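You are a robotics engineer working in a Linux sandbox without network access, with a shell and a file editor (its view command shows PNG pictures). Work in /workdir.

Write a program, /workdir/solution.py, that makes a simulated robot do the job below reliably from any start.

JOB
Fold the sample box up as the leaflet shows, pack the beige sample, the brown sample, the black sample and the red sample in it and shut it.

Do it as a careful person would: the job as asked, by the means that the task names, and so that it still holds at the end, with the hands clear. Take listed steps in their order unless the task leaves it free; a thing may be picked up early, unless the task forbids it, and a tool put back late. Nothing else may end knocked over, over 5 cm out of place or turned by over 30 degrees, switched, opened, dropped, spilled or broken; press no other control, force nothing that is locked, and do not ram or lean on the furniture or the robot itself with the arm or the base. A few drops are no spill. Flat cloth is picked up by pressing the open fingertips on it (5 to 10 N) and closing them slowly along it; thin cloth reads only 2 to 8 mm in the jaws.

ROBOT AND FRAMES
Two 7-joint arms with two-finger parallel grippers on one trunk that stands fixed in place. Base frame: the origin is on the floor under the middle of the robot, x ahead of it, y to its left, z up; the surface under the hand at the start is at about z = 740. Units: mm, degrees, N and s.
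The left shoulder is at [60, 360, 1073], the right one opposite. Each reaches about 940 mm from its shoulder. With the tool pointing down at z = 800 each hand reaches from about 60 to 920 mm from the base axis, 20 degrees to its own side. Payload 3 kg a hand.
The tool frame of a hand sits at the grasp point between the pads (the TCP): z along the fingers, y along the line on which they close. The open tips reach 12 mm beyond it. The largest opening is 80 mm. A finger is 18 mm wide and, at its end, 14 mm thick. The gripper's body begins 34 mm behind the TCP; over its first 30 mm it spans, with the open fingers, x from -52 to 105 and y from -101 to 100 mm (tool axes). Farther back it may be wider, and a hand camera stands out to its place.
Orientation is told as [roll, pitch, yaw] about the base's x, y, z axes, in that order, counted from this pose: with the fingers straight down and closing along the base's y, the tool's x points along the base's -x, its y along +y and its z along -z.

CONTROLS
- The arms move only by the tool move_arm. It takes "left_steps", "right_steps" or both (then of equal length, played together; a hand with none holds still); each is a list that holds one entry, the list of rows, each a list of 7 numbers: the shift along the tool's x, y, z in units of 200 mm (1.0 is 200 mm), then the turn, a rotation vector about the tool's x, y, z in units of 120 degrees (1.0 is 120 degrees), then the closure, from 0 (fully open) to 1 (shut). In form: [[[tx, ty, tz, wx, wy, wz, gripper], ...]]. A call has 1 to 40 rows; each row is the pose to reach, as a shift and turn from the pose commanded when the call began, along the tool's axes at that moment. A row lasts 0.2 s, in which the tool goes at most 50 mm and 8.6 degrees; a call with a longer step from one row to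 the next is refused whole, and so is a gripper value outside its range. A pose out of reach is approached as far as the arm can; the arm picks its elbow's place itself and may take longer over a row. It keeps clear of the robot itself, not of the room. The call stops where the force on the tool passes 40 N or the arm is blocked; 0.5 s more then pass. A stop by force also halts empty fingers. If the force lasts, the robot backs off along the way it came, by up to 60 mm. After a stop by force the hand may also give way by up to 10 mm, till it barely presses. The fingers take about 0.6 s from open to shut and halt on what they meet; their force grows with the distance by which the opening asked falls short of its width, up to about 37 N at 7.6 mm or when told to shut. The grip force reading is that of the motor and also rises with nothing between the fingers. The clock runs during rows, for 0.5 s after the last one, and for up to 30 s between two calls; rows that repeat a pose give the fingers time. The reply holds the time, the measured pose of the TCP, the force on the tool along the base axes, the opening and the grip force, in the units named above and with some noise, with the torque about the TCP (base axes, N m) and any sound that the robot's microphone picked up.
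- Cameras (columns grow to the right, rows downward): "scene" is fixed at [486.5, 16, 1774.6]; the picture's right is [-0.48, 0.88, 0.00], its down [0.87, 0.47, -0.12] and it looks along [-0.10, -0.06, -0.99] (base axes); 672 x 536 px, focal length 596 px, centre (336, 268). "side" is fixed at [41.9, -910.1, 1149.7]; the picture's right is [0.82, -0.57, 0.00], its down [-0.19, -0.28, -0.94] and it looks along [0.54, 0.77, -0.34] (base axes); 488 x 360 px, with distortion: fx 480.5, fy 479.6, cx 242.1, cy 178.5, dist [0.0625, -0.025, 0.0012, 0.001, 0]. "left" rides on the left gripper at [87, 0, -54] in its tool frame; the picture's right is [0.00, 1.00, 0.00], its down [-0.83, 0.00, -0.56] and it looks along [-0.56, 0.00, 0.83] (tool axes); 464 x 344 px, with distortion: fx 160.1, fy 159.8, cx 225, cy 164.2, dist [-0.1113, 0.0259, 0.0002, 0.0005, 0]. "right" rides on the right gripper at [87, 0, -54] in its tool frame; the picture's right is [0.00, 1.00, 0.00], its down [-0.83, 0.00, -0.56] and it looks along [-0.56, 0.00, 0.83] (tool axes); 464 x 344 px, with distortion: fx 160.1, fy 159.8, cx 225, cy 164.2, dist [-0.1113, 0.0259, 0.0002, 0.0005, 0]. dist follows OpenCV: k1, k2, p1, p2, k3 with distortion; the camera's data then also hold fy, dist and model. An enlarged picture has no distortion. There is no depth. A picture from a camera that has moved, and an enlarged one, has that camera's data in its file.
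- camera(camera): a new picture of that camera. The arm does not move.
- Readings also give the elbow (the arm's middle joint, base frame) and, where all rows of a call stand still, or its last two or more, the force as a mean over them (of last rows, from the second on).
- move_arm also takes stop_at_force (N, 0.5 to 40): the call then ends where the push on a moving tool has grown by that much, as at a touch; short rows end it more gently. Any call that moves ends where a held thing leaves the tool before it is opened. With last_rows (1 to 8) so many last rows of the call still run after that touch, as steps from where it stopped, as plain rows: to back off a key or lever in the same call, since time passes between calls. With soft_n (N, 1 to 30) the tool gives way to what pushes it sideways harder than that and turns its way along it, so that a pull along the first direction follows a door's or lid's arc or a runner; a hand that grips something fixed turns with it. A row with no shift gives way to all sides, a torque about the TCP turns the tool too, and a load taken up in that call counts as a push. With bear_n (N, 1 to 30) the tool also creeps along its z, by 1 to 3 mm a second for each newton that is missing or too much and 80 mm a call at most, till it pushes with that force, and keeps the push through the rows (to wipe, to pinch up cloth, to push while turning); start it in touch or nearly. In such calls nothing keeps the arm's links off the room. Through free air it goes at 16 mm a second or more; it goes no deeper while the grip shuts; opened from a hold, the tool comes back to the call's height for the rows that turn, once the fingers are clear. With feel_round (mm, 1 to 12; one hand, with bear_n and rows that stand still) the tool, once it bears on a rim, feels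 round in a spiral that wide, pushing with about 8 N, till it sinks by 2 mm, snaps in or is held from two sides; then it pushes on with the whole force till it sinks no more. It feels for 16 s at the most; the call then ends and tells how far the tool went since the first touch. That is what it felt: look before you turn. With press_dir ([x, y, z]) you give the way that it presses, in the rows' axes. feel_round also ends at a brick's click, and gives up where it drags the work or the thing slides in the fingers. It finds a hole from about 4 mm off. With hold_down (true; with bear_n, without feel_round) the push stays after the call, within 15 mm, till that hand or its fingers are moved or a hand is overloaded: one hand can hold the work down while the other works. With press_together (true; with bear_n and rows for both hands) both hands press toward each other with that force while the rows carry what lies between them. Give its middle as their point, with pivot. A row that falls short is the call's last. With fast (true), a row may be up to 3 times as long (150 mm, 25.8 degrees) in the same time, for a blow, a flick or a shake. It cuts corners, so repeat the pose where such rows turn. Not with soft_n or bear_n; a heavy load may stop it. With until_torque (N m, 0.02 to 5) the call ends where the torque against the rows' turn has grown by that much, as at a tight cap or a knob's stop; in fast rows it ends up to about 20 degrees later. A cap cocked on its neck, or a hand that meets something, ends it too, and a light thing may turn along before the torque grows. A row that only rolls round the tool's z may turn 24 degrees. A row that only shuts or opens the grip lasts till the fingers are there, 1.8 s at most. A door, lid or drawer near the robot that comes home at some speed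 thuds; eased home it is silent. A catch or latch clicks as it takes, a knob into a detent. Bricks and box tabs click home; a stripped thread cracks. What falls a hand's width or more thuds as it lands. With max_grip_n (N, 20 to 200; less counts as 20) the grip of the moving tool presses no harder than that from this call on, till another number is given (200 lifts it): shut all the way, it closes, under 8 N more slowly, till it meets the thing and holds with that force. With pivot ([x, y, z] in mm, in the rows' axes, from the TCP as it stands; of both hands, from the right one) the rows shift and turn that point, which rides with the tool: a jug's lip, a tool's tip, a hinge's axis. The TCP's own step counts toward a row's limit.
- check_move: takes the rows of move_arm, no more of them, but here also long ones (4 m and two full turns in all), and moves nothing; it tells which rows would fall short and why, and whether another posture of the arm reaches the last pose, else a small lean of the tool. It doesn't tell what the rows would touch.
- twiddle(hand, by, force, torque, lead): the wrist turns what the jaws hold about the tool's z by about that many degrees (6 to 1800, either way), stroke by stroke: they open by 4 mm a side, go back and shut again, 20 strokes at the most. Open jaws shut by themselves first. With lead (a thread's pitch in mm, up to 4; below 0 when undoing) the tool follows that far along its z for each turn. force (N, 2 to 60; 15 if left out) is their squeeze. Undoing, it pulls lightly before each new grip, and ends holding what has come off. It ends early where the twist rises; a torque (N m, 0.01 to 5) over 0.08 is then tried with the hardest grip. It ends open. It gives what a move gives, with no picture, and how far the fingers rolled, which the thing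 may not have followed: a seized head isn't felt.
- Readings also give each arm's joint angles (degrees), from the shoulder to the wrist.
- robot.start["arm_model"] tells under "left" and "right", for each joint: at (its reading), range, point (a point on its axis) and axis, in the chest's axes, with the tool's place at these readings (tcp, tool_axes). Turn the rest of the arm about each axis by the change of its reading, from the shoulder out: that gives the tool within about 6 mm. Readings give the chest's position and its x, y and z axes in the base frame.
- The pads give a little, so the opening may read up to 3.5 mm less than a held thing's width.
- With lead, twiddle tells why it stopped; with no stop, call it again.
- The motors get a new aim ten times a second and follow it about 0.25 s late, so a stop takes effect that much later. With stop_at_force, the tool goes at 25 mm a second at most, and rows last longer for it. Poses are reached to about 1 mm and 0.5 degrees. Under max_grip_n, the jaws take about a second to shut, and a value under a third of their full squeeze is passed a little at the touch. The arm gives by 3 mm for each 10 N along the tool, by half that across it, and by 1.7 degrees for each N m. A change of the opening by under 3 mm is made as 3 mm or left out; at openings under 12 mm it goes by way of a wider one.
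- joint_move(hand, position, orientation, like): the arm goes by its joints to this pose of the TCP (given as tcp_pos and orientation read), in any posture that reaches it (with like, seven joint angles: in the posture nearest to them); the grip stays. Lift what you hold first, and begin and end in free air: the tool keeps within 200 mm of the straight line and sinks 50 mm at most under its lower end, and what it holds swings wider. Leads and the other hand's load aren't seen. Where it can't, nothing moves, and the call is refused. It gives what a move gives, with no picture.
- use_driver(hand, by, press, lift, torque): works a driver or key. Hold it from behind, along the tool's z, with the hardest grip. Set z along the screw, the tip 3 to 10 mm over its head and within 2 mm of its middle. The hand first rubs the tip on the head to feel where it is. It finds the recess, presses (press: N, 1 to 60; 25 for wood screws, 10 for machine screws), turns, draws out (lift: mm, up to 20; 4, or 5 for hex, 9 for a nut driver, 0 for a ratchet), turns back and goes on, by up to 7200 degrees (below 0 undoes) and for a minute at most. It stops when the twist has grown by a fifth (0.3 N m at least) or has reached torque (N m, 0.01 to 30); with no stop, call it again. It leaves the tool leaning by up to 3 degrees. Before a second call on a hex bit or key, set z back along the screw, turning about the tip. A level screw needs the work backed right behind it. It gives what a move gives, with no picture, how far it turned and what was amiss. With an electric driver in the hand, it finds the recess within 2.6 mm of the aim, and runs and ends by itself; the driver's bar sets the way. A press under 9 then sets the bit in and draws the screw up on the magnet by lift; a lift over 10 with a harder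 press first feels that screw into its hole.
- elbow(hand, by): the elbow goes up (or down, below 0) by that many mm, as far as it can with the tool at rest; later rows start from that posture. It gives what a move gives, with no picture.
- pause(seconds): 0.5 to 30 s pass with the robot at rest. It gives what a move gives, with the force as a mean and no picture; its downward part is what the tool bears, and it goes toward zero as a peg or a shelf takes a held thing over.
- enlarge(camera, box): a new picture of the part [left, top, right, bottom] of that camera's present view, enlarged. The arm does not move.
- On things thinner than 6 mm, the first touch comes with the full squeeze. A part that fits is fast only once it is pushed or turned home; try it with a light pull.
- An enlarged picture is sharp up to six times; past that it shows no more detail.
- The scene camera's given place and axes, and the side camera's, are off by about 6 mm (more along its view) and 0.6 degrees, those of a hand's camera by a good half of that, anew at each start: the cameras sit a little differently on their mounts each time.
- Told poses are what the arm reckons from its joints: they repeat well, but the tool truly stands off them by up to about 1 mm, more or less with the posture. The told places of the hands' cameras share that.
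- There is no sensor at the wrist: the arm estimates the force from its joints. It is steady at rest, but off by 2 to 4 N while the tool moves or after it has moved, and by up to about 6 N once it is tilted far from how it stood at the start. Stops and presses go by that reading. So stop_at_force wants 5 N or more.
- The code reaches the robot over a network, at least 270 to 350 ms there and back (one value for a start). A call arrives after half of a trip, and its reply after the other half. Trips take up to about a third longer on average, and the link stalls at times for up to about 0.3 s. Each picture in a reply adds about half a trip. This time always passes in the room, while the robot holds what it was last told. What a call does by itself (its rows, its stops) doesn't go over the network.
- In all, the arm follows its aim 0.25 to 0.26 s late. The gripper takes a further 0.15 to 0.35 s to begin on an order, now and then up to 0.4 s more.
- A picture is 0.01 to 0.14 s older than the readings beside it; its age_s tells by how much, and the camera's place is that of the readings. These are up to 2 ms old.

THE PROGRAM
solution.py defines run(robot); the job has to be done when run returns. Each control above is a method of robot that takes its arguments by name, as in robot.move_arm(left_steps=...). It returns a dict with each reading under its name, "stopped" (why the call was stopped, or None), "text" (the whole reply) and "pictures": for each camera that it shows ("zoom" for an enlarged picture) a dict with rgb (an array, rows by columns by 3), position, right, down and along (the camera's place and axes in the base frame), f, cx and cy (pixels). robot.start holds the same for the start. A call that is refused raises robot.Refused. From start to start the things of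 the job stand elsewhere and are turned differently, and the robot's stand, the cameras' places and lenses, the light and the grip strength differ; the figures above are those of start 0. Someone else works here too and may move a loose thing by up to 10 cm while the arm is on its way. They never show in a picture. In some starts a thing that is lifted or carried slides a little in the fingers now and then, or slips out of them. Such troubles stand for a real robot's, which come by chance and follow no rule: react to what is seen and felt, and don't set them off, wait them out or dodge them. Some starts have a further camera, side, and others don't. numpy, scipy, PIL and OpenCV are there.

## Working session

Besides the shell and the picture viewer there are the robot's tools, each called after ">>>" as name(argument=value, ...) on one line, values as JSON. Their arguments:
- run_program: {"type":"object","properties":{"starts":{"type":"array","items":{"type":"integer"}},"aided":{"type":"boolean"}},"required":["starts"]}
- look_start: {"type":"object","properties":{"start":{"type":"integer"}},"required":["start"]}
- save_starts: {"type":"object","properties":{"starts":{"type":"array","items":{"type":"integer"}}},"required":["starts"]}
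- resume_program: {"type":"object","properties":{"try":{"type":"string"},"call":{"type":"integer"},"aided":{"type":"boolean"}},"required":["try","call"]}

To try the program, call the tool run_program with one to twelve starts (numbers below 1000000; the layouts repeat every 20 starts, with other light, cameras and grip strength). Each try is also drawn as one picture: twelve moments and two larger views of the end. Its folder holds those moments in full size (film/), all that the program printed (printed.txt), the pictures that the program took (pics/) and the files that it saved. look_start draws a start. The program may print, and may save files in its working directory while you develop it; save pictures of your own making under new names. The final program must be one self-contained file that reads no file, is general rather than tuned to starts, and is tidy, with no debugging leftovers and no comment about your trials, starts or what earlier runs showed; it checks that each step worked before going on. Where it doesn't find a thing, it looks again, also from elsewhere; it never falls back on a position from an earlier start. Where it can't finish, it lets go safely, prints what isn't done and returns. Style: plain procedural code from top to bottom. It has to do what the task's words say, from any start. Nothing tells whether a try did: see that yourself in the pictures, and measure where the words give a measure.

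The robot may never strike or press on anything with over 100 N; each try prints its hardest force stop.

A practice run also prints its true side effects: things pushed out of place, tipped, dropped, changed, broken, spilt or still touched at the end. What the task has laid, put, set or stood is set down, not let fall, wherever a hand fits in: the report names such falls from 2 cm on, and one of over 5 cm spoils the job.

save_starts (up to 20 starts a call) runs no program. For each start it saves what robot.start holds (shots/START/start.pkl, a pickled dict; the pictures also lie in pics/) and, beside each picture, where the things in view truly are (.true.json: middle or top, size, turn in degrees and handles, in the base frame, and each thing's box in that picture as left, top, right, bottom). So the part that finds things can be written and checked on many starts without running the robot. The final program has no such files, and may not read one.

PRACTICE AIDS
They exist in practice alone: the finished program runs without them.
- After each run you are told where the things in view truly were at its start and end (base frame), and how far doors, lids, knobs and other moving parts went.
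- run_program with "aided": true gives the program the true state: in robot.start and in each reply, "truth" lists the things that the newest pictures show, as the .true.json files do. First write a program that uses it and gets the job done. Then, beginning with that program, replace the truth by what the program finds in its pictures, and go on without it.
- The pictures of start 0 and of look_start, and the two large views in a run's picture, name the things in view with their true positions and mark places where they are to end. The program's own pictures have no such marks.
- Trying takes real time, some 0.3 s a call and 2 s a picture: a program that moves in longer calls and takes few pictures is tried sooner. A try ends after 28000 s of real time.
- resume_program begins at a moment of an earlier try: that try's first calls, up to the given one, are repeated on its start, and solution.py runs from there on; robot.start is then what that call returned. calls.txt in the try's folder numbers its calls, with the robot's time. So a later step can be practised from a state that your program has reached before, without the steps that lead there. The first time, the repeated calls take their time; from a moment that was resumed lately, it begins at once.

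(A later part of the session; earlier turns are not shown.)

>>> run_program(starts=[240,241,245,259,253,249,243,244,246,256,258,252], aided=false)

```text
start 240: the program ran to its end; ended at 914 s after 410 calls; force stops 0; side effects: none; picture: runs/082_start240/film.png
truly, at the start (base frame, mm): sample box middle [405.0, -167.0, 741.0], turned -169.0 degrees; sample middle [653.0, 170.0, 749.0], turned -1.0 degrees; sample box inside top [406.0, -168.0, 743.0], turned -169.0 degrees; sample middle [431.0, 160.0, 749.0], turned -92.0 degrees; sample middle [575.0, 78.0, 749.0], turned 35.0 degrees; sample middle [629.0, -69.0, 749.0], turned -152.0 degrees; sample box left side middle [513.0, -145.0, 741.0], turned to 0.0 degrees (shut 90.0, open 0.0); sample box left back ear middle [533.0, -248.0, 741.0], turned to 0.0 degrees (shut 90.0, open 0.0); sample box back wall middle [426.0, -270.0, 741.0], turned to -0.0 degrees (shut 90.0, open 0.0); sample box left front ear middle [492.0, -40.0, 741.0], turned to -0.0 degrees (shut 90.0, open 0.0); sample box left lid wing middle [544.0, -352.0, 741.0], turned to 0.0 degrees (shut 90.0, open 0.0); sample box front wall middle [385.0, -63.0, 741.0], turned to -0.0 degrees (shut 90.0, open 0.0); sample box lid middle [445.0, -368.0, 741.0], turned to 0.0 degrees (shut 90.0, open 0.0); sample box wall top middle [380.0, -37.0, 741.0], turned to -0.0 degrees (shut 90.0, open 0.0); sample box right side middle [297.0, -188.0, 741.0], turned to 0.0 degrees (shut 90.0, open 0.0); sample box right back ear middle [318.0, -291.0, 741.0], turned to 0.0 degrees (shut 90.0, open 0.0)
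truly, at the end (base frame, mm): sample box middle [412.0, -11.0, 741.0], turned 179.0 degrees; sample middle [360.0, -3.0, 752.0], turned 88.0 degrees; sample box inside top [412.0, -13.0, 743.0], turned 179.0 degrees; sample middle [413.0, -4.0, 752.0], turned -91.0 degrees; sample middle [465.0, -4.0, 752.0], turned 89.0 degrees; sample middle [411.0, -63.0, 752.0], turned 177.0 degrees; leaflet middle [727.0, -374.0, 873.0], turned -98.0 degrees; sample box wall top middle [413.0, 67.0, 789.0], turned to 86.4 degrees (shut 90.0, open 0.0); sample box left front ear middle [471.0, 66.0, 765.0], turned to 89.6 degrees (shut 90.0, open 0.0); sample box front wall middle [413.0, 70.0, 765.0], turned to 89.4 degrees (shut 90.0, open 0.0); sample box inner wall middle [413.0, 63.0, 766.0], turned to 92.7 degrees (shut 90.0, open 0.0); sample box lid flap middle [413.0, 59.0, 768.0], turned to 86.4 degrees (shut 90.0, open 0.0); sample box right front ear middle [356.0, 67.0, 765.0], turned to 89.6 degrees (shut 90.0, open 0.0); sample box lid middle [412.0, -19.0, 788.0], turned to 93.2 degrees (shut 90.0, open 0.0); sample box left side middle [499.0, -12.0, 765.0], turned to 89.8 degrees (shut 90.0, open 0.0); sample box left lid wing middle [494.0, -16.0, 770.0], turned to 90.6 degrees (shut 90.0, open 0.0)
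truly, parts that move: sample box left side turns from 90 (shut) to 0 (open) degrees: 0 at the start, 0 to 153.8 on the way, 89.8 at the end; sample box left back ear turns from 90 (shut) to 0 (open) degrees: 0 at the start, -56.1 to 161.4 on the way, 89.4 at the end; sample box back wall turns from 90 (shut) to 0 (open) degrees: -0 at the start, -0 to 90.7 on the way, 87.3 at the end; sample box left front ear turns from 90 (shut) to 0 (open) degrees: -0 at the start, -54 to 158.5 on the way, 89.6 at the end; sample box left lid wing turns from 90 (shut) to 0 (open) degrees: 0 at the start, 0 to 153.6 on the way, 90.6 at the end; sample box front wall turns from 90 (shut) to 0 (open) degrees: -0 at the start, -0 to 90.7 on the way, 89.4 at the end; sample box lid turns from 90 (shut) to 0 (open) degrees: 0 at the start, -0.8 to 93.4 on the way, 93.2 at the end; sample box wall top turns from 90 (shut) to 0 (open) degrees: -0 at the start, -0.4 to 97.4 on the way, 86.4 at the end
The box is folded, packed and shut.

start 241: the program ran to its end; ended at 966 s after 446 calls; force stops 6, the hardest at 40 N; side effects: none; picture: runs/082_start241/film.png
truly, at the start (base frame, mm): sample box middle [358.0, -285.0, 741.0], turned -177.0 degrees; sample middle [443.0, -17.0, 749.0], turned -157.0 degrees; sample box inside top [358.0, -287.0, 743.0], turned -177.0 degrees; sample middle [361.0, 87.0, 749.0], turned -63.0 degrees; sample middle [345.0, 219.0, 749.0], turned 116.0 degrees; sample middle [609.0, 140.0, 749.0], turned 36.0 degrees; sample box left side middle [468.0, -280.0, 741.0], turned to 0.0 degrees (shut 90.0, open 0.0); sample box left front ear middle [463.0, -172.0, 741.0], turned to -0.0 degrees (shut 90.0, open 0.0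); sample box left back ear middle [473.0, -384.0, 741.0], turned to 0.0 degrees (shut 90.0, open 0.0); leaflet middle [734.0, -181.0, 873.0], turned -90.0 degrees; sample box front wall middle [353.0, -180.0, 741.0], turned to -0.0 degrees (shut 90.0, open 0.0); sample box wall top middle [352.0, -153.0, 741.0], turned to -0.0 degrees (shut 90.0, open 0.0); sample box back wall middle [363.0, -390.0, 741.0], turned to -0.0 degrees (shut 90.0, open 0.0); sample box inner wall middle [351.0, -126.0, 741.0], turned to 0.0 degrees (shut 90.0, open 0.0); sample box left lid wing middle [468.0, -488.0, 741.0], turned to 0.0 degrees (shut 90.0, open 0.0); sample box right side middle [248.0, -290.0, 741.0], turned to 0.0 degrees (shut 90.0, open 0.0)
truly, at the end (base frame, mm): sample box middle [399.0, -8.0, 741.0], turned 180.0 degrees; sample middle [346.0, 2.0, 752.0], turned -90.0 degrees; sample box inside top [399.0, -10.0, 743.0], turned 180.0 degrees; sample middle [401.0, 1.0, 752.0], turned -89.0 degrees; sample middle [454.0, 0.0, 752.0], turned 90.0 degrees; sample middle [398.0, -60.0, 752.0], turned -1.0 degrees; sample box wall top middle [399.0, 71.0, 789.0], turned to 86.1 degrees (shut 90.0, open 0.0); sample box left front ear middle [457.0, 70.0, 765.0], turned to 89.6 degrees (shut 90.0, open 0.0); sample box front wall middle [399.0, 74.0, 765.0], turned to 89.4 degrees (shut 90.0, open 0.0); sample box inner wall middle [399.0, 67.0, 766.0], turned to 93.0 degrees (shut 90.0, open 0.0); sample box lid flap middle [399.0, 62.0, 768.0], turned to 86.5 degrees (shut 90.0, open 0.0); sample box right front ear middle [342.0, 71.0, 765.0], turned to 89.6 degrees (shut 90.0, open 0.0); leaflet middle [734.0, -181.0, 873.0], turned -90.0 degrees; sample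 box lid middle [398.0, -15.0, 788.0], turned to 93.1 degrees (shut 90.0, open 0.0); sample box left side middle [485.0, -9.0, 765.0], turned to 89.8 degrees (shut 90.0, open 0.0); sample box left lid wing middle [480.0, -13.0, 770.0], turned to 91.3 degrees (shut 90.0, open 0.0)
truly, parts that move: sample box left side turns from 90 (shut) to 0 (open) degrees: 0 at the start, 0 to 154.4 on the way, 89.8 at the end; sample box left front ear turns from 90 (shut) to 0 (open) degrees: -0 at the start, -57.7 to 155.9 on the way, 89.6 at the end; sample box left back ear turns from 90 (shut) to 0 (open) degrees: 0 at the start, -57.6 to 158.1 on the way, 89.4 at the end; sample box front wall turns from 90 (shut) to 0 (open) degrees: -0 at the start, -0 to 90.6 on the way, 89.4 at the end; sample box wall top turns from 90 (shut) to 0 (open) degrees: -0 at the start, -0.4 to 98.1 on the way, 86.1 at the end; sample box back wall turns from 90 (shut) to 0 (open) degrees: -0 at the start, -0.1 to 90.6 on the way, 87.3 at the end; sample box inner wall turns from 90 (shut) to 0 (open) degrees: 0 at the start, 0 to 109.4 on the way, 93 at the end; sample box left lid wing turns from 90 (shut) to 0 (open) degrees: 0 at the start, 0 to 154.9 on the way, 91.3 at the end
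The box is folded, packed and shut.

start 245: the program ran to its end; ended at 907 s after 421 calls; force stops 1, the hardest at 40 N; side effects: none; picture: runs/082_start245/film.png
truly, at the start (base frame, mm): sample box middle [388.0, -197.0, 741.0], turned 174.0 degrees; sample middle [542.0, 206.0, 749.0], turned 38.0 degrees; sample box inside top [388.0, -199.0, 743.0], turned 174.0 degrees; sample middle [336.0, 262.0, 749.0], turned 175.0 degrees; sample middle [448.0, 137.0, 749.0], turned 74.0 degrees; sample middle [356.0, 118.0, 749.0], turned -160.0 degrees; sample box left side middle [498.0, -209.0, 741.0], turned to 0.0 degrees (shut 90.0, open 0.0); sample box left back ear middle [486.0, -313.0, 741.0], turned to 0.0 degrees (shut 90.0, open 0.0); sample box left front ear middle [509.0, -102.0, 741.0], turned to -0.0 degrees (shut 90.0, open 0.0); leaflet middle [706.0, -83.0, 873.0], turned -83.0 degrees; sample box back wall middle [377.0, -302.0, 741.0], turned to -0.0 degrees (shut 90.0, open 0.0); sample box front wall middle [400.0, -92.0, 741.0], turned to -0.0 degrees (shut 90.0, open 0.0); sample box wall top middle [403.0, -66.0, 741.0], turned to -0.0 degrees (shut 90.0, open 0.0); sample box inner wall middle [406.0, -39.0, 741.0], turned to 0.0 degrees (shut 90.0, open 0.0); sample box left lid wing middle [465.0, -415.0, 741.0], turned to 0.0 degrees (shut 90.0, open 0.0); sample box right side middle [279.0, -185.0, 741.0], turned to 0.0 degrees (shut 90.0, open 0.0)
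truly, at the end (base frame, mm): sample box middle [367.0, 3.0, 741.0], turned 180.0 degrees; sample middle [313.0, 12.0, 752.0], turned 90.0 degrees; sample box inside top [367.0, 1.0, 743.0], turned 180.0 degrees; sample middle [366.0, 12.0, 752.0], turned -90.0 degrees; sample middle [420.0, 12.0, 752.0], turned 90.0 degrees; sample middle [366.0, -49.0, 752.0], turned 180.0 degrees; sample box wall top middle [367.0, 82.0, 789.0], turned to 86.1 degrees (shut 90.0, open 0.0); sample box left front ear middle [424.0, 81.0, 765.0], turned to 89.6 degrees (shut 90.0, open 0.0); sample box front wall middle [367.0, 85.0, 765.0], turned to 89.4 degrees (shut 90.0, open 0.0); sample box inner wall middle [367.0, 78.0, 766.0], turned to 93.1 degrees (shut 90.0, open 0.0); sample box lid flap middle [367.0, 73.0, 765.0], turned to 85.5 degrees (shut 90.0, open 0.0); sample box right front ear middle [309.0, 82.0, 765.0], turned to 89.6 degrees (shut 90.0, open 0.0); sample box left side middle [453.0, 3.0, 765.0], turned to 89.8 degrees (shut 90.0, open 0.0); sample box left lid wing middle [448.0, -2.0, 768.0], turned to 90.8 degrees (shut 90.0, open 0.0); sample box lid middle [367.0, -4.0, 786.0], turned to 94.2 degrees (shut 90.0, open 0.0); sample box left back ear middle [427.0, -76.0, 765.0], turned to 89.4 degrees (shut 90.0, open 0.0)
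truly, parts that move: sample box left side turns from 90 (shut) to 0 (open) degrees: 0 at the start, 0 to 153.3 on the way, 89.8 at the end; sample box left back ear turns from 90 (shut) to 0 (open) degrees: 0 at the start, -53.8 to 157.6 on the way, 89.4 at the end; sample box left front ear turns from 90 (shut) to 0 (open) degrees: -0 at the start, -53.9 to 157.7 on the way, 89.6 at the end; sample box back wall turns from 90 (shut) to 0 (open) degrees: -0 at the start, -0 to 90.6 on the way, 87.4 at the end; sample box front wall turns from 90 (shut) to 0 (open) degrees: -0 at the start, -0 to 90.6 on the way, 89.4 at the end; sample box wall top turns from 90 (shut) to 0 (open) degrees: -0 at the start, -0.3 to 97.9 on the way, 86.1 at the end; sample box inner wall turns from 90 (shut) to 0 (open) degrees: 0 at the start, 0 to 109.7 on the way, 93.1 at the end; sample box left lid wing turns from 90 (shut) to 0 (open) degrees: 0 at the start, 0 to 154.1 on the way, 90.8 at the end
The box is folded, packed and shut.

start 259: the program ran to its end; ended at 938 s after 434 calls; force stops 2, the hardest at 40 N; side effects: none; picture: runs/082_start259/film.png
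truly, at the start (base frame, mm): sample box middle [660.0, -255.0, 741.0], turned 173.0 degrees; sample middle [799.0, 26.0, 749.0], turned 10.0 degrees; sample box inside top [660.0, -256.0, 743.0], turned 173.0 degrees; sample middle [615.0, 87.0, 749.0], turned -107.0 degrees; sample middle [643.0, 247.0, 749.0], turned -47.0 degrees; sample middle [765.0, 253.0, 749.0], turned -84.0 degrees; sample box back wall middle [648.0, -359.0, 741.0], turned to -0.0 degrees (shut 90.0, open 0.0); sample box right back ear middle [539.0, -346.0, 741.0], turned to 0.0 degrees (shut 90.0, open 0.0); sample box right side middle [551.0, -242.0, 741.0], turned to 0.0 degrees (shut 90.0, open 0.0); sample box lid middle [636.0, -459.0, 741.0], turned to 0.0 degrees (shut 90.0, open 0.0); sample box right lid wing middle [537.0, -450.0, 741.0], turned to 0.0 degrees (shut 90.0, open 0.0); sample box left back ear middle [757.0, -371.0, 741.0], turned to 0.0 degrees (shut 90.0, open 0.0); sample box left side middle [770.0, -267.0, 741.0], turned to 0.0 degrees (shut 90.0, open 0.0); sample box front wall middle [672.0, -150.0, 741.0], turned to -0.0 degrees (shut 90.0, open 0.0); sample box right front ear middle [563.0, -135.0, 741.0], turned to -0.0 degrees (shut 90.0, open 0.0); sample box left lid wing middle [735.0, -473.0, 741.0], turned to 0.0 degrees (shut 90.0, open 0.0)
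truly, at the end (base frame, mm): sample box middle [649.0, -17.0, 741.0], turned 179.0 degrees; sample middle [597.0, -9.0, 752.0], turned 90.0 degrees; sample box inside top [649.0, -19.0, 743.0], turned 179.0 degrees; sample middle [650.0, -9.0, 752.0], turned -91.0 degrees; sample middle [704.0, -9.0, 752.0], turned -90.0 degrees; sample middle [649.0, -70.0, 752.0], turned -178.0 degrees; sample box wall top middle [651.0, 61.0, 789.0], turned to 85.8 degrees (shut 90.0, open 0.0); sample box right front ear middle [593.0, 62.0, 765.0], turned to 89.6 degrees (shut 90.0, open 0.0); sample box front wall middle [651.0, 65.0, 765.0], turned to 89.4 degrees (shut 90.0, open 0.0); sample box inner wall middle [651.0, 57.0, 766.0], turned to 93.3 degrees (shut 90.0, open 0.0); sample box lid flap middle [650.0, 53.0, 766.0], turned to 85.8 degrees (shut 90.0, open 0.0); sample box left front ear middle [708.0, 60.0, 765.0], turned to 89.6 degrees (shut 90.0, open 0.0); sample box right back ear middle [588.0, -95.0, 765.0], turned to 89.4 degrees (shut 90.0, open 0.0); sample box right side middle [563.0, -16.0, 765.0], turned to 89.9 degrees (shut 90.0, open 0.0); sample box back wall middle [648.0, -100.0, 765.0], turned to 87.4 degrees (shut 90.0, open 0.0); sample box right lid wing middle [568.0, -20.0, 769.0], turned to 91.2 degrees (shut 90.0, open 0.0)
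truly, parts that move: sample box back wall turns from 90 (shut) to 0 (open) degrees: -0 at the start, -0 to 90.6 on the way, 87.4 at the end; sample box right back ear turns from 90 (shut) to 0 (open) degrees: 0 at the start, -61.1 to 160.7 on the way, 89.4 at the end; sample box right side turns from 90 (shut) to 0 (open) degrees: 0 at the start, 0 to 155.4 on the way, 89.9 at the end; sample box lid turns from 90 (shut) to 0 (open) degrees: 0 at the start, -0.7 to 94 on the way, 93.9 at the end; sample box right lid wing turns from 90 (shut) to 0 (open) degrees: 0 at the start, 0 to 154.7 on the way, 91.2 at the end; sample box left back ear turns from 90 (shut) to 0 (open) degrees: 0 at the start, -60.7 to 158.6 on the way, 89.4 at the end; sample box left side turns from 90 (shut) to 0 (open) degrees: 0 at the start, 0 to 155.2 on the way, 89.8 at the end; sample box front wall turns from 90 (shut) to 0 (open) degrees: -0 at the start, -0 to 90.6 on the way, 89.4 at the end
The box is folded, packed and shut.

start 253: the program ran to its end; ended at 953 s after 421 calls; force stops 2, the hardest at 42 N; side effects: none; picture: runs/082_start253/film.png
truly, at the start (base frame, mm): sample box middle [532.0, -254.0, 741.0], turned -177.0 degrees; sample middle [401.0, 0.0, 749.0], turned 82.0 degrees; sample box inside top [532.0, -255.0, 743.0], turned -177.0 degrees; sample middle [296.0, -169.0, 749.0], turned -83.0 degrees; sample middle [512.0, 185.0, 749.0], turned 21.0 degrees; sample middle [522.0, 97.0, 749.0], turned 40.0 degrees; sample box back wall middle [536.0, -359.0, 741.0], turned to -0.0 degrees (shut 90.0, open 0.0); sample box lid middle [541.0, -459.0, 741.0], turned to 0.0 degrees (shut 90.0, open 0.0); sample box left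 lid wing middle [641.0, -457.0, 741.0], turned to 0.0 degrees (shut 90.0, open 0.0); sample box left back ear middle [646.0, -353.0, 741.0], turned to 0.0 degrees (shut 90.0, open 0.0); sample box right lid wing middle [441.0, -466.0, 741.0], turned to 0.0 degrees (shut 90.0, open 0.0); sample box right back ear middle [427.0, -363.0, 741.0], turned to 0.0 degrees (shut 90.0, open 0.0); sample box lid flap middle [545.0, -554.0, 741.0], turned to 0.0 degrees (shut 90.0, open 0.0); sample box left side middle [642.0, -249.0, 741.0], turned to 0.0 degrees (shut 90.0, open 0.0); sample box right side middle [421.0, -259.0, 741.0], turned to 0.0 degrees (shut 90.0, open 0.0); leaflet middle [793.0, -260.0, 873.0], turned -77.0 degrees
truly, at the end (base frame, mm): sample box middle [436.0, -10.0, 741.0], turned -179.0 degrees; sample middle [382.0, -2.0, 752.0], turned 91.0 degrees; sample box inside top [436.0, -12.0, 743.0], turned -179.0 degrees; sample middle [435.0, -2.0, 752.0], turned -89.0 degrees; sample middle [487.0, -1.0, 752.0], turned 89.0 degrees; sample middle [436.0, -61.0, 752.0], turned 1.0 degrees; sample box wall top middle [435.0, 68.0, 789.0], turned to 81.8 degrees (shut 90.0, open 0.0); sample box front wall middle [435.0, 71.0, 765.0], turned to 89.4 degrees (shut 90.0, open 0.0); sample box left front ear middle [492.0, 69.0, 765.0], turned to 89.6 degrees (shut 90.0, open 0.0); sample box inner wall middle [435.0, 64.0, 766.0], turned to 97.2 degrees (shut 90.0, open 0.0); sample box lid flap middle [435.0, 60.0, 763.0], turned to 84.7 degrees (shut 90.0, open 0.0); sample box right front ear middle [377.0, 67.0, 765.0], turned to 89.6 degrees (shut 90.0, open 0.0); leaflet middle [794.0, -260.0, 873.0], turned -77.0 degrees; sample box lid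 middle [436.0, -17.0, 785.0], turned to 95.0 degrees (shut 90.0, open 0.0); sample box left side middle [522.0, -9.0, 765.0], turned to 89.9 degrees (shut 90.0, open 0.0); sample box back wall middle [437.0, -93.0, 765.0], turned to 87.5 degrees (shut 90.0, open 0.0)
truly, parts that move: sample box back wall turns from 90 (shut) to 0 (open) degrees: -0 at the start, -0 to 90.6 on the way, 87.5 at the end; sample box lid turns from 90 (shut) to 0 (open) degrees: 0 at the start, -0.8 to 95 on the way, 95 at the end; sample box left lid wing turns from 90 (shut) to 0 (open) degrees: 0 at the start, 0 to 153.7 on the way, 90.5 at the end; sample box left back ear turns from 90 (shut) to 0 (open) degrees: 0 at the start, -63 to 158.8 on the way, 89.4 at the end; sample box right lid wing turns from 90 (shut) to 0 (open) degrees: 0 at the start, 0 to 156.4 on the way, 91.9 at the end; sample box right back ear turns from 90 (shut) to 0 (open) degrees: 0 at the start, -56.3 to 158.9 on the way, 89.4 at the end; sample box lid flap turns from 90 (shut) to 0 (open) degrees: 0 at the start, 0 to 133.3 on the way, 84.7 at the end; sample box left side turns from 90 (shut) to 0 (open) degrees: 0 at the start, 0 to 155.9 on the way, 89.9 at the end
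The box is folded, packed and shut.

start 249: the program ran to its end; ended at 1014 s after 469 calls; force stops 2, the hardest at 40 N; side effects: none; picture: runs/082_start249/film.png
truly, at the start (base frame, mm): sample box middle [447.0, -175.0, 741.0], turned 151.0 degrees; sample middle [339.0, 335.0, 749.0], turned 143.0 degrees; sample box inside top [446.0, -176.0, 743.0], turned 151.0 degrees; sample middle [494.0, 144.0, 749.0], turned 112.0 degrees; sample middle [498.0, 252.0, 749.0], turned -22.0 degrees; sample middle [353.0, 159.0, 749.0], turned 95.0 degrees; sample box left front ear middle [595.0, -134.0, 741.0], turned to -0.0 degrees (shut 90.0, open 0.0); sample box left side middle [543.0, -228.0, 741.0], turned to 0.0 degrees (shut 90.0, open 0.0); sample box front wall middle [498.0, -82.0, 741.0], turned to -0.0 degrees (shut 90.0, open 0.0); sample box wall top middle [511.0, -59.0, 741.0], turned to -0.0 degrees (shut 90.0, open 0.0); sample box inner wall middle [523.0, -36.0, 741.0], turned to 0.0 degrees (shut 90.0, open 0.0); leaflet middle [791.0, -28.0, 873.0], turned -100.0 degrees; sample box left back ear middle [492.0, -319.0, 741.0], turned to 0.0 degrees (shut 90.0, open 0.0); sample box right front ear middle [402.0, -27.0, 741.0], turned to -0.0 degrees (shut 90.0, open 0.0); sample box back wall middle [396.0, -267.0, 741.0], turned to -0.0 degrees (shut 90.0, open 0.0); sample box right side middle [350.0, -121.0, 741.0], turned to 0.0 degrees (shut 90.0, open 0.0)
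truly, at the end (base frame, mm): sample box middle [438.0, -11.0, 741.0], turned 177.0 degrees; sample middle [384.0, -1.0, 752.0], turned -92.0 degrees; sample box inside top [438.0, -13.0, 743.0], turned 177.0 degrees; sample middle [440.0, -7.0, 752.0], turned 88.0 degrees; sample middle [491.0, -6.0, 752.0], turned 88.0 degrees; sample middle [436.0, -63.0, 752.0], turned -3.0 degrees; sample box wall top middle [442.0, 67.0, 789.0], turned to 85.7 degrees (shut 90.0, open 0.0); sample box front wall middle [442.0, 71.0, 765.0], turned to 89.4 degrees (shut 90.0, open 0.0); sample box left front ear middle [499.0, 64.0, 765.0], turned to 89.6 degrees (shut 90.0, open 0.0); sample box inner wall middle [442.0, 63.0, 766.0], turned to 93.4 degrees (shut 90.0, open 0.0); sample box lid flap middle [442.0, 59.0, 766.0], turned to 85.7 degrees (shut 90.0, open 0.0); sample box right front ear middle [385.0, 70.0, 765.0], turned to 89.6 degrees (shut 90.0, open 0.0); sample box lid middle [438.0, -18.0, 787.0], turned to 94.0 degrees (shut 90.0, open 0.0); sample box back wall middle [434.0, -94.0, 765.0], turned to 87.4 degrees (shut 90.0, open 0.0); sample box left back ear middle [494.0, -92.0, 765.0], turned to 89.4 degrees (shut 90.0, open 0.0); sample box left side middle [525.0, -15.0, 765.0], turned to 89.9 degrees (shut 90.0, open 0.0)
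truly, parts that move: sample box left front ear turns from 90 (shut) to 0 (open) degrees: -0 at the start, -60.9 to 157.2 on the way, 89.6 at the end; sample box left side turns from 90 (shut) to 0 (open) degrees: 0 at the start, 0 to 155.5 on the way, 89.9 at the end; sample box front wall turns from 90 (shut) to 0 (open) degrees: -0 at the start, -0 to 91.3 on the way, 89.4 at the end; sample box wall top turns from 90 (shut) to 0 (open) degrees: -0 at the start, -0.4 to 97.3 on the way, 85.7 at the end; sample box inner wall turns from 90 (shut) to 0 (open) degrees: 0 at the start, 0 to 108.8 on the way, 93.4 at the end; sample box left back ear turns from 90 (shut) to 0 (open) degrees: 0 at the start, -61.7 to 161.3 on the way, 89.4 at the end; sample box right front ear turns from 90 (shut) to 0 (open) degrees: -0 at the start, -57.1 to 157.3 on the way, 89.6 at the end; sample box back wall turns from 90 (shut) to 0 (open) degrees: -0 at the start, -0.1 to 90.6 on the way, 87.4 at the end
pack the beige sample: the sample finds no room in the box
The box is folded, packed and shut.

start 243: the program ran to its end; ended at 881 s after 411 calls; force stops 0; side effects: none; picture: runs/082_start243/film.png
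truly, at the start (base frame, mm): sample box middle [562.0, -94.0, 741.0], turned -155.0 degrees; sample middle [462.0, 309.0, 749.0], turned 89.0 degrees; sample box inside top [563.0, -96.0, 743.0], turned -155.0 degrees; sample middle [385.0, 152.0, 749.0], turned 142.0 degrees; sample middle [603.0, 280.0, 749.0], turned -78.0 degrees; sample middle [502.0, 170.0, 749.0], turned -165.0 degrees; sample box back wall middle [607.0, -189.0, 741.0], turned to -0.0 degrees (shut 90.0, open 0.0); sample box lid middle [650.0, -280.0, 741.0], turned to 0.0 degrees (shut 90.0, open 0.0); sample box left lid wing middle [742.0, -240.0, 741.0], turned to 0.0 degrees (shut 90.0, open 0.0); sample box left back ear middle [707.0, -142.0, 741.0], turned to 0.0 degrees (shut 90.0, open 0.0); leaflet middle [858.0, -122.0, 873.0], turned -77.0 degrees; sample box right lid wing middle [561.0, -325.0, 741.0], turned to 0.0 degrees (shut 90.0, open 0.0); sample box right back ear middle [508.0, -236.0, 741.0], turned to 0.0 degrees (shut 90.0, open 0.0); sample box lid flap middle [691.0, -366.0, 741.0], turned to 0.0 degrees (shut 90.0, open 0.0); sample box left side middle [662.0, -47.0, 741.0], turned to 0.0 degrees (shut 90.0, open 0.0); sample box right side middle [463.0, -141.0, 741.0], turned to 0.0 degrees (shut 90.0, open 0.0)
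truly, at the end (base frame, mm): sample box middle [490.0, -9.0, 741.0], turned -180.0 degrees; sample middle [438.0, 0.0, 752.0], turned 90.0 degrees; sample box inside top [490.0, -10.0, 743.0], turned -180.0 degrees; sample middle [489.0, 1.0, 752.0], turned -89.0 degrees; sample middle [545.0, 0.0, 752.0], turned -90.0 degrees; sample middle [490.0, -59.0, 752.0], turned -180.0 degrees; sample box wall top middle [489.0, 70.0, 789.0], turned to 85.1 degrees (shut 90.0, open 0.0); sample box front wall middle [489.0, 73.0, 765.0], turned to 89.4 degrees (shut 90.0, open 0.0); sample box inner wall middle [489.0, 66.0, 766.0], turned to 94.0 degrees (shut 90.0, open 0.0); sample box lid flap middle [489.0, 61.0, 768.0], turned to 86.4 degrees (shut 90.0, open 0.0); sample box left front ear middle [547.0, 70.0, 765.0], turned to 89.6 degrees (shut 90.0, open 0.0); sample box right front ear middle [432.0, 69.0, 765.0], turned to 89.6 degrees (shut 90.0, open 0.0); sample box lid middle [490.0, -16.0, 788.0], turned to 93.3 degrees (shut 90.0, open 0.0); sample box back wall middle [490.0, -91.0, 765.0], turned to 87.3 degrees (shut 90.0, open 0.0); sample box left side middle [576.0, -8.0, 765.0], turned to 89.8 degrees (shut 90.0, open 0.0); sample box left lid wing middle [572.0, -13.0, 770.0], turned to 89.9 degrees (shut 90.0, open 0.0)
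truly, parts that move: sample box back wall turns from 90 (shut) to 0 (open) degrees: -0 at the start, -0 to 90.6 on the way, 87.3 at the end; sample box lid turns from 90 (shut) to 0 (open) degrees: 0 at the start, -0.8 to 93.7 on the way, 93.3 at the end; sample box left lid wing turns from 90 (shut) to 0 (open) degrees: 0 at the start, 0 to 152.7 on the way, 89.9 at the end; sample box left back ear turns from 90 (shut) to 0 (open) degrees: 0 at the start, -65.6 to 159.3 on the way, 89.4 at the end; sample box right lid wing turns from 90 (shut) to 0 (open) degrees: 0 at the start, 0 to 154.2 on the way, 90.9 at the end; sample box right back ear turns from 90 (shut) to 0 (open) degrees: 0 at the start, -51.9 to 157.5 on the way, 89.4 at the end; sample box lid flap turns from 90 (shut) to 0 (open) degrees: 0 at the start, 0 to 134 on the way, 86.4 at the end; sample box left side turns from 90 (shut) to 0 (open) degrees: 0 at the start, 0 to 156.8 on the way, 89.8 at the end
The box is folded, packed and shut.

start 244: the program ran to its end; ended at 1041 s after 484 calls; force stops 1, the hardest at 40 N; side effects: none; picture: runs/082_start244/film.png
truly, at the start (base frame, mm): sample box middle [608.0, -133.0, 741.0], turned -169.0 degrees; sample middle [411.0, 203.0, 749.0], turned -64.0 degrees; sample box inside top [608.0, -135.0, 743.0], turned -169.0 degrees; sample middle [406.0, -32.0, 749.0], turned 37.0 degrees; sample middle [524.0, 258.0, 749.0], turned 22.0 degrees; sample middle [546.0, 141.0, 749.0], turned 45.0 degrees; sample box right side middle [500.0, -154.0, 741.0], turned to 0.0 degrees (shut 90.0, open 0.0); sample box right back ear middle [519.0, -257.0, 741.0], turned to 0.0 degrees (shut 90.0, open 0.0);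 sample box right front ear middle [480.0, -48.0, 741.0], turned to -0.0 degrees (shut 90.0, open 0.0); sample box front wall middle [588.0, -30.0, 741.0], turned to -0.0 degrees (shut 90.0, open 0.0); sample box back wall middle [628.0, -237.0, 741.0], turned to -0.0 degrees (shut 90.0, open 0.0); sample box wall top middle [583.0, -3.0, 741.0], turned to -0.0 degrees (shut 90.0, open 0.0); sample box inner wall middle [578.0, 23.0, 741.0], turned to 0.0 degrees (shut 90.0, open 0.0); sample box left side middle [716.0, -113.0, 741.0], turned to 0.0 degrees (shut 90.0, open 0.0); sample box right lid wing middle [548.0, -357.0, 741.0], turned to 0.0 degrees (shut 90.0, open 0.0); sample box lid middle [646.0, -335.0, 741.0], turned to 0.0 degrees (shut 90.0, open 0.0)
truly, at the end (base frame, mm): sample box middle [511.0, -17.0, 741.0], turned 179.0 degrees; sample middle [456.0, -8.0, 752.0], turned -90.0 degrees; sample box inside top [511.0, -19.0, 743.0], turned 179.0 degrees; sample middle [511.0, -10.0, 752.0], turned 90.0 degrees; sample middle [564.0, -10.0, 752.0], turned 89.0 degrees; sample middle [511.0, -68.0, 752.0], turned 0.0 degrees; sample box wall top middle [512.0, 61.0, 789.0], turned to 86.0 degrees (shut 90.0, open 0.0); sample box front wall middle [512.0, 65.0, 765.0], turned to 89.4 degrees (shut 90.0, open 0.0); sample box inner wall middle [512.0, 58.0, 766.0], turned to 93.1 degrees (shut 90.0, open 0.0); sample box lid flap middle [512.0, 53.0, 771.0], turned to 87.3 degrees (shut 90.0, open 0.0); sample box right front ear middle [454.0, 62.0, 765.0], turned to 89.6 degrees (shut 90.0, open 0.0); sample box left front ear middle [569.0, 60.0, 765.0], turned to 89.6 degrees (shut 90.0, open 0.0); sample box back wall middle [509.0, -100.0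, 765.0], turned to 87.3 degrees (shut 90.0, open 0.0); sample box lid middle [510.0, -24.0, 789.0], turned to 92.2 degrees (shut 90.0, open 0.0); sample box left back ear middle [570.0, -96.0, 765.0], turned to 89.4 degrees (shut 90.0, open 0.0); sample box right back ear middle [449.0, -95.0, 765.0], turned to 89.4 degrees (shut 90.0, open 0.0)
truly, parts that move: sample box right side turns from 90 (shut) to 0 (open) degrees: 0 at the start, 0 to 154.3 on the way, 89.5 at the end; sample box right back ear turns from 90 (shut) to 0 (open) degrees: 0 at the start, -57.6 to 156.7 on the way, 89.4 at the end; sample box right front ear turns from 90 (shut) to 0 (open) degrees: -0 at the start, -57.7 to 156 on the way, 89.6 at the end; sample box front wall turns from 90 (shut) to 0 (open) degrees: -0 at the start, -0 to 90.6 on the way, 89.4 at the end; sample box back wall turns from 90 (shut) to 0 (open) degrees: -0 at the start, -0 to 90.6 on the way, 87.3 at the end; sample box wall top turns from 90 (shut) to 0 (open) degrees: -0 at the start, -0.4 to 98 on the way, 86 at the end; sample box inner wall turns from 90 (shut) to 0 (open) degrees: 0 at the start, 0 to 111.4 on the way, 93.1 at the end; sample box left side turns from 90 (shut) to 0 (open) degrees: 0 at the start, 0 to 154.4 on the way, 89.5 at the end
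lock the front wall: the tabs were not heard to click
The box is folded, packed and shut.

start 246: the program ran to its end; ended at 930 s after 421 calls; force stops 0; side effects: none; picture: runs/082_start246/film.png
truly, at the start (base frame, mm): sample box middle [465.0, -190.0, 741.0], turned 167.0 degrees; sample middle [649.0, 236.0, 749.0], turned 5.0 degrees; sample box inside top [465.0, -192.0, 743.0], turned 167.0 degrees; sample middle [546.0, 210.0, 749.0], turned 87.0 degrees; sample middle [479.0, 102.0, 749.0], turned -43.0 degrees; sample middle [355.0, 128.0, 749.0], turned 2.0 degrees; sample box left side middle [573.0, -215.0, 741.0], turned to 0.0 degrees (shut 90.0, open 0.0); sample box left back ear middle [549.0, -317.0, 741.0], turned to 0.0 degrees (shut 90.0, open 0.0); sample box left front ear middle [597.0, -110.0, 741.0], turned to -0.0 degrees (shut 90.0, open 0.0); sample box back wall middle [442.0, -293.0, 741.0], turned to -0.0 degrees (shut 90.0, open 0.0); sample box left lid wing middle [517.0, -416.0, 741.0], turned to 0.0 degrees (shut 90.0, open 0.0); leaflet middle [844.0, -107.0, 873.0], turned -83.0 degrees; sample box front wall middle [489.0, -88.0, 741.0], turned to -0.0 degrees (shut 90.0, open 0.0); sample box wall top middle [495.0, -61.0, 741.0], turned to -0.0 degrees (shut 90.0, open 0.0); sample box lid middle [420.0, -390.0, 741.0], turned to 0.0 degrees (shut 90.0, open 0.0); sample box inner wall middle [501.0, -36.0, 741.0], turned to 0.0 degrees (shut 90.0, open 0.0)
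truly, at the end (base frame, mm): sample box middle [497.0, -18.0, 741.0], turned 178.0 degrees; sample middle [444.0, -9.0, 752.0], turned 87.0 degrees; sample box inside top [497.0, -20.0, 743.0], turned 178.0 degrees; sample middle [497.0, -9.0, 752.0], turned 89.0 degrees; sample middle [548.0, -11.0, 752.0], turned 89.0 degrees; sample middle [495.0, -70.0, 752.0], turned -2.0 degrees; sample box wall top middle [500.0, 60.0, 789.0], turned to 84.3 degrees (shut 90.0, open 0.0); sample box front wall middle [500.0, 63.0, 765.0], turned to 89.4 degrees (shut 90.0, open 0.0); sample box inner wall middle [499.0, 56.0, 766.0], turned to 94.8 degrees (shut 90.0, open 0.0); sample box right front ear middle [442.0, 62.0, 765.0], turned to 89.6 degrees (shut 90.0, open 0.0); sample box lid flap middle [499.0, 52.0, 766.0], turned to 85.8 degrees (shut 90.0, open 0.0); sample box left front ear middle [557.0, 58.0, 765.0], turned to 89.6 degrees (shut 90.0, open 0.0); sample box back wall middle [494.0, -101.0, 765.0], turned to 87.4 degrees (shut 90.0, open 0.0); sample box left back ear middle [554.0, -99.0, 765.0], turned to 89.4 degrees (shut 90.0, open 0.0); sample box lid middle [497.0, -25.0, 787.0], turned to 93.9 degrees (shut 90.0, open 0.0); sample box right back ear middle [434.0, -95.0, 765.0], turned to 89.4 degrees (shut 90.0, open 0.0)
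truly, parts that move: sample box left side turns from 90 (shut) to 0 (open) degrees: 0 at the start, 0 to 157.5 on the way, 89.9 at the end; sample box left back ear turns from 90 (shut) to 0 (open) degrees: 0 at the start, -67.8 to 159.9 on the way, 89.4 at the end; sample box left front ear turns from 90 (shut) to 0 (open) degrees: -0 at the start, -67.2 to 157.3 on the way, 89.6 at the end; sample box back wall turns from 90 (shut) to 0 (open) degrees: -0 at the start, -0 to 90.6 on the way, 87.4 at the end; sample box left lid wing turns from 90 (shut) to 0 (open) degrees: 0 at the start, 0 to 153.5 on the way, 90.4 at the end; sample box front wall turns from 90 (shut) to 0 (open) degrees: -0 at the start, -0 to 90.6 on the way, 89.4 at the end; sample box wall top turns from 90 (shut) to 0 (open) degrees: -0 at the start, -0.4 to 98 on the way, 84.3 at the end; sample box lid turns from 90 (shut) to 0 (open) degrees: 0 at the start, -0.7 to 94 on the way, 93.9 at the end
The box is folded, packed and shut.

start 256: the program ran to its end; ended at 945 s after 465 calls; force stops 8, the hardest at 40 N; side effects: none; picture: runs/082_start256/film.png
truly, at the start (base frame, mm): sample box middle [447.0, -182.0, 741.0], turned 156.0 degrees; sample middle [580.0, 124.0, 749.0], turned -61.0 degrees; sample box inside top [446.0, -184.0, 743.0], turned 156.0 degrees; sample middle [417.0, 94.0, 749.0], turned 166.0 degrees; sample middle [496.0, 151.0, 749.0], turned 87.0 degrees; sample middle [647.0, -9.0, 749.0], turned -55.0 degrees; sample box back wall middle [404.0, -278.0, 741.0], turned to -0.0 degrees (shut 90.0, open 0.0); sample box left back ear middle [505.0, -323.0, 741.0], turned to 0.0 degrees (shut 90.0, open 0.0); sample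 box left side middle [548.0, -227.0, 741.0], turned to 0.0 degrees (shut 90.0, open 0.0); sample box lid middle [364.0, -370.0, 741.0], turned to 0.0 degrees (shut 90.0, open 0.0); sample box left lid wing middle [454.0, -413.0, 741.0], turned to 0.0 degrees (shut 90.0, open 0.0); sample box right back ear middle [304.0, -233.0, 741.0], turned to 0.0 degrees (shut 90.0, open 0.0); sample box right side middle [346.0, -137.0, 741.0], turned to 0.0 degrees (shut 90.0, open 0.0); sample box front wall middle [490.0, -86.0, 741.0], turned to -0.0 degrees (shut 90.0, open 0.0); sample box right lid wing middle [271.0, -332.0, 741.0], turned to 0.0 degrees (shut 90.0, open 0.0); sample box left front ear middle [591.0, -129.0, 741.0], turned to -0.0 degrees (shut 90.0, open 0.0)
truly, at the end (base frame, mm): sample box middle [495.0, -15.0, 741.0], turned 178.0 degrees; sample middle [442.0, -4.0, 752.0], turned -92.0 degrees; sample box inside top [495.0, -17.0, 743.0], turned 178.0 degrees; sample middle [496.0, -6.0, 752.0], turned -92.0 degrees; sample middle [550.0, -8.0, 752.0], turned 88.0 degrees; sample middle [494.0, -66.0, 752.0], turned 180.0 degrees; sample box wall top middle [498.0, 63.0, 789.0], turned to 81.4 degrees (shut 90.0, open 0.0); sample box front wall middle [498.0, 66.0, 765.0], turned to 89.5 degrees (shut 90.0, open 0.0); sample box inner wall middle [498.0, 59.0, 766.0], turned to 97.6 degrees (shut 90.0, open 0.0); sample box right front ear middle [441.0, 65.0, 765.0], turned to 89.6 degrees (shut 90.0, open 0.0); sample box lid flap middle [498.0, 55.0, 769.0], turned to 86.8 degrees (shut 90.0, open 0.0); sample box left front ear middle [555.0, 61.0, 765.0], turned to 89.6 degrees (shut 90.0, open 0.0); sample box lid middle [495.0, -22.0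, 788.0], turned to 92.8 degrees (shut 90.0, open 0.0); sample box back wall middle [492.0, -98.0, 765.0], turned to 87.3 degrees (shut 90.0, open 0.0); sample box left back ear middle [552.0, -96.0, 765.0], turned to 89.4 degrees (shut 90.0, open 0.0); sample box right back ear middle [432.0, -92.0, 765.0], turned to 89.4 degrees (shut 90.0, open 0.0)
truly, parts that move: sample box back wall turns from 90 (shut) to 0 (open) degrees: -0 at the start, -0 to 90.7 on the way, 87.3 at the end; sample box left back ear turns from 90 (shut) to 0 (open) degrees: 0 at the start, -58.4 to 161.7 on the way, 89.4 at the end; sample box left side turns from 90 (shut) to 0 (open) degrees: 0 at the start, 0 to 154.5 on the way, 89.9 at the end; sample box lid turns from 90 (shut) to 0 (open) degrees: 0 at the start, -0.7 to 93.2 on the way, 92.8 at the end; sample box left lid wing turns from 90 (shut) to 0 (open) degrees: 0 at the start, 0 to 154.6 on the way, 91.1 at the end; sample box right back ear turns from 90 (shut) to 0 (open) degrees: 0 at the start, -57.3 to 158 on the way, 89.4 at the end; sample box right side turns from 90 (shut) to 0 (open) degrees: 0 at the start, 0 to 154.3 on the way, 89.8 at the end; sample box front wall turns from 90 (shut) to 0 (open) degrees: -0 at the start, -0 to 90.6 on the way, 89.5 at the end
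pack the red sample: the sample slipped out of the fingers
The box is folded, packed and shut.

start 258: the program ran to its end; ended at 923 s after 430 calls; force stops 1, the hardest at 40 N; side effects: none; picture: runs/082_start258/film.png
truly, at the start (base frame, mm): sample box middle [500.0, -123.0, 741.0], turned 166.0 degrees; sample middle [681.0, 218.0, 749.0], turned 77.0 degrees; sample box inside top [500.0, -125.0, 743.0], turned 166.0 degrees; sample middle [537.0, 168.0, 749.0], turned 127.0 degrees; sample middle [688.0, 109.0, 749.0], turned -169.0 degrees; sample middle [444.0, 159.0, 749.0], turned -108.0 degrees; sample box left back ear middle [583.0, -251.0, 741.0], turned to 0.0 degrees (shut 90.0, open 0.0); sample box left side middle [607.0, -149.0, 741.0], turned to 0.0 degrees (shut 90.0, open 0.0); sample box back wall middle [476.0, -226.0, 741.0], turned to -0.0 degrees (shut 90.0, open 0.0); sample box left lid wing middle [549.0, -349.0, 741.0], turned to 0.0 degrees (shut 90.0, open 0.0); sample box lid middle [452.0, -323.0, 741.0], turned to -0.0 degrees (shut 90.0, open 0.0); sample box left front ear middle [632.0, -45.0, 741.0], turned to -0.0 degrees (shut 90.0, open 0.0); sample box front wall middle [525.0, -21.0, 741.0], turned to -0.0 degrees (shut 90.0, open 0.0); sample box right back ear middle [369.0, -200.0, 741.0], turned to 0.0 degrees (shut 90.0, open 0.0); sample box wall top middle [531.0, 5.0, 741.0], turned to -0.0 degrees (shut 90.0, open 0.0); sample box right side middle [393.0, -98.0, 741.0], turned to -0.0 degrees (shut 90.0, open 0.0)
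truly, at the end (base frame, mm): sample box middle [538.0, -17.0, 741.0], turned 178.0 degrees; sample middle [485.0, -5.0, 752.0], turned 89.0 degrees; sample box inside top [538.0, -18.0, 743.0], turned 178.0 degrees; sample middle [538.0, -7.0, 752.0], turned 88.0 degrees; sample middle [594.0, -9.0, 752.0], turned -91.0 degrees; sample middle [537.0, -65.0, 752.0], turned 179.0 degrees; sample box wall top middle [540.0, 62.0, 789.0], turned to 86.2 degrees (shut 90.0, open 0.0); sample box front wall middle [541.0, 65.0, 765.0], turned to 89.4 degrees (shut 90.0, open 0.0); sample box inner wall middle [540.0, 58.0, 766.0], turned to 92.9 degrees (shut 90.0, open 0.0); sample box right front ear middle [483.0, 63.0, 765.0], turned to 89.6 degrees (shut 90.0, open 0.0); sample box lid flap middle [540.0, 54.0, 768.0], turned to 86.5 degrees (shut 90.0, open 0.0); sample box left front ear middle [598.0, 60.0, 765.0], turned to 89.6 degrees (shut 90.0, open 0.0); sample box back wall middle [536.0, -99.0, 765.0], turned to 87.3 degrees (shut 90.0, open 0.0); sample box lid middle [538.0, -24.0, 788.0], turned to 93.2 degrees (shut 90.0, open 0.0); sample box left back ear middle [596.0, -97.0, 765.0], turned to 89.4 degrees (shut 90.0, open 0.0); sample box right back ear middle [476.0, -93.0, 765.0], turned to 89.4 degrees (shut 90.0, open 0.0)
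truly, parts that move: sample box left back ear turns from 90 (shut) to 0 (open) degrees: 0 at the start, -60.8 to 162.8 on the way, 89.4 at the end; sample box left side turns from 90 (shut) to 0 (open) degrees: 0 at the start, 0 to 155.2 on the way, 89.8 at the end; sample box back wall turns from 90 (shut) to 0 (open) degrees: -0 at the start, -0 to 90.7 on the way, 87.3 at the end; sample box left lid wing turns from 90 (shut) to 0 (open) degrees: 0 at the start, 0 to 153.1 on the way, 90.2 at the end; sample box lid turns from 90 (shut) to 0 (open) degrees: -0 at the start, -0.7 to 93.4 on the way, 93.2 at the end; sample box left front ear turns from 90 (shut) to 0 (open) degrees: -0 at the start, -58.6 to 157.4 on the way, 89.6 at the end; sample box front wall turns from 90 (shut) to 0 (open) degrees: -0 at the start, -0 to 90.6 on the way, 89.4 at the end; sample box right back ear turns from 90 (shut) to 0 (open) degrees: 0 at the start, -56.6 to 157.8 on the way, 89.4 at the end
The box is folded, packed and shut.

start 252: the program ran to its end; ended at 943 s after 431 calls; force stops 2, the hardest at 40 N; side effects: none; picture: runs/082_start252/film.png
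truly, at the start (base frame, mm): sample box middle [432.0, -136.0, 741.0], turned -142.0 degrees; sample middle [347.0, 308.0, 749.0], turned 61.0 degrees; sample box inside top [434.0, -137.0, 743.0], turned -142.0 degrees; sample middle [435.0, 181.0, 749.0], turned -97.0 degrees; sample middle [547.0, 171.0, 749.0], turned -8.0 degrees; sample middle [347.0, 150.0, 749.0], turned 15.0 degrees; sample box left lid wing middle [640.0, -237.0, 741.0], turned to 0.0 degrees (shut 90.0, open 0.0); sample box left back ear middle [584.0, -149.0, 741.0], turned to 0.0 degrees (shut 90.0, open 0.0); sample box lid middle [560.0, -297.0, 741.0], turned to 0.0 degrees (shut 90.0, open 0.0); sample box back wall middle [498.0, -218.0, 741.0], turned to -0.0 degrees (shut 90.0, open 0.0); sample box lid flap middle [620.0, -371.0, 741.0], turned to 0.0 degrees (shut 90.0, open 0.0); sample box left side middle [519.0, -67.0, 741.0], turned to 0.0 degrees (shut 90.0, open 0.0); sample box right lid wing middle [484.0, -361.0, 741.0], turned to 0.0 degrees (shut 90.0, open 0.0); leaflet middle [855.0, -78.0, 873.0], turned -76.0 degrees; sample box right back ear middle [412.0, -286.0, 741.0], turned to 0.0 degrees (shut 90.0, open 0.0); sample box right side middle [346.0, -205.0, 741.0], turned to 0.0 degrees (shut 90.0, open 0.0)
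truly, at the end (base frame, mm): sample box middle [498.0, -14.0, 741.0], turned 179.0 degrees; sample middle [445.0, -4.0, 752.0], turned 89.0 degrees; sample box inside top [498.0, -15.0, 743.0], turned 179.0 degrees; sample middle [498.0, -5.0, 752.0], turned -91.0 degrees; sample middle [550.0, -7.0, 752.0], turned 88.0 degrees; sample middle [498.0, -65.0, 752.0], turned -1.0 degrees; sample box wall top middle [499.0, 65.0, 789.0], turned to 87.3 degrees (shut 90.0, open 0.0); sample box front wall middle [499.0, 68.0, 765.0], turned to 89.4 degrees (shut 90.0, open 0.0); sample box lid flap middle [499.0, 56.0, 772.0], turned to 87.5 degrees (shut 90.0, open 0.0); sample box inner wall middle [499.0, 61.0, 766.0], turned to 91.8 degrees (shut 90.0, open 0.0); sample box right front ear middle [442.0, 66.0, 765.0], turned to 89.6 degrees (shut 90.0, open 0.0); sample box left front ear middle [557.0, 64.0, 765.0], turned to 89.6 degrees (shut 90.0, open 0.0); sample box lid middle [498.0, -21.0, 790.0], turned to 91.9 degrees (shut 90.0, open 0.0); sample box back wall middle [497.0, -97.0, 765.0], turned to 87.2 degrees (shut 90.0, open 0.0); sample box left back ear middle [557.0, -93.0, 765.0], turned to 89.4 degrees (shut 90.0, open 0.0); sample box right back ear middle [437.0, -91.0, 765.0], turned to 89.4 degrees (shut 90.0, open 0.0)
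truly, parts that move: sample box left lid wing turns from 90 (shut) to 0 (open) degrees: 0 at the start, 0 to 153.3 on the way, 90.4 at the end; sample box left back ear turns from 90 (shut) to 0 (open) degrees: 0 at the start, -62.5 to 161.5 on the way, 89.4 at the end; sample box lid turns from 90 (shut) to 0 (open) degrees: 0 at the start, -0.7 to 92.9 on the way, 91.9 at the end; sample box back wall turns from 90 (shut) to 0 (open) degrees: -0 at the start, -0.1 to 90.6 on the way, 87.2 at the end; sample box lid flap turns from 90 (shut) to 0 (open) degrees: 0 at the start, 0 to 135.2 on the way, 87.5 at the end; sample box left side turns from 90 (shut) to 0 (open) degrees: 0 at the start, 0 to 155.7 on the way, 89.5 at the end; sample box right lid wing turns from 90 (shut) to 0 (open) degrees: 0 at the start, 0 to 155.3 on the way, 91.6 at the end; sample box right back ear turns from 90 (shut) to 0 (open) degrees: 0 at the start, -47.3 to 156.1 on the way, 89.4 at the end
The box is folded, packed and shut.
```

```bash
cd /workdir && python3 /tmp/ends.py 082; cat /tmp/ends.py; for d in runs/082_*; do echo $d; cat $d/printed.txt; done
```

```text
import sys,glob
from PIL import Image, ImageDraw
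ds=sorted(glob.glob(f'/workdir/runs/{sys.argv[1]}_start*'))
W,H=420,335
m=Image.new('RGB',(W*4,H*((len(ds)+3)//4)))
for i,d in enumerate(ds):
    im=Image.open(sorted(glob.glob(d+'/film/*.png'))[-1]).convert('RGB').resize((W,H),Image.LANCZOS)
    ImageDraw.Draw(im).text((4,4),d.split('start')[-1],fill=(255,255,0))
    m.paste(im,(i%4*W,i//4*H))
m.save('/tmp/v.png')
runs/082_start240
The box is folded, packed and shut.
runs/082_start241
The box is folded, packed and shut.
runs/082_start243
The box is folded, packed and shut.
runs/082_start244
lock the front wall: the tabs were not heard to click
The box is folded, packed and shut.
runs/082_start245
The box is folded, packed and shut.
runs/082_start246
The box is folded, packed and shut.
runs/082_start249
pack the beige sample: the sample finds no room in the box
The box is folded, packed and shut.
runs/082_start252
The box is folded, packed and shut.
runs/082_start253
The box is folded, packed and shut.
runs/082_start256
pack the red sample: the sample slipped out of the fingers
The box is folded, packed and shut.
runs/082_start258
The box is folded, packed and shut.
runs/082_start259
The box is folded, packed and shut.
```

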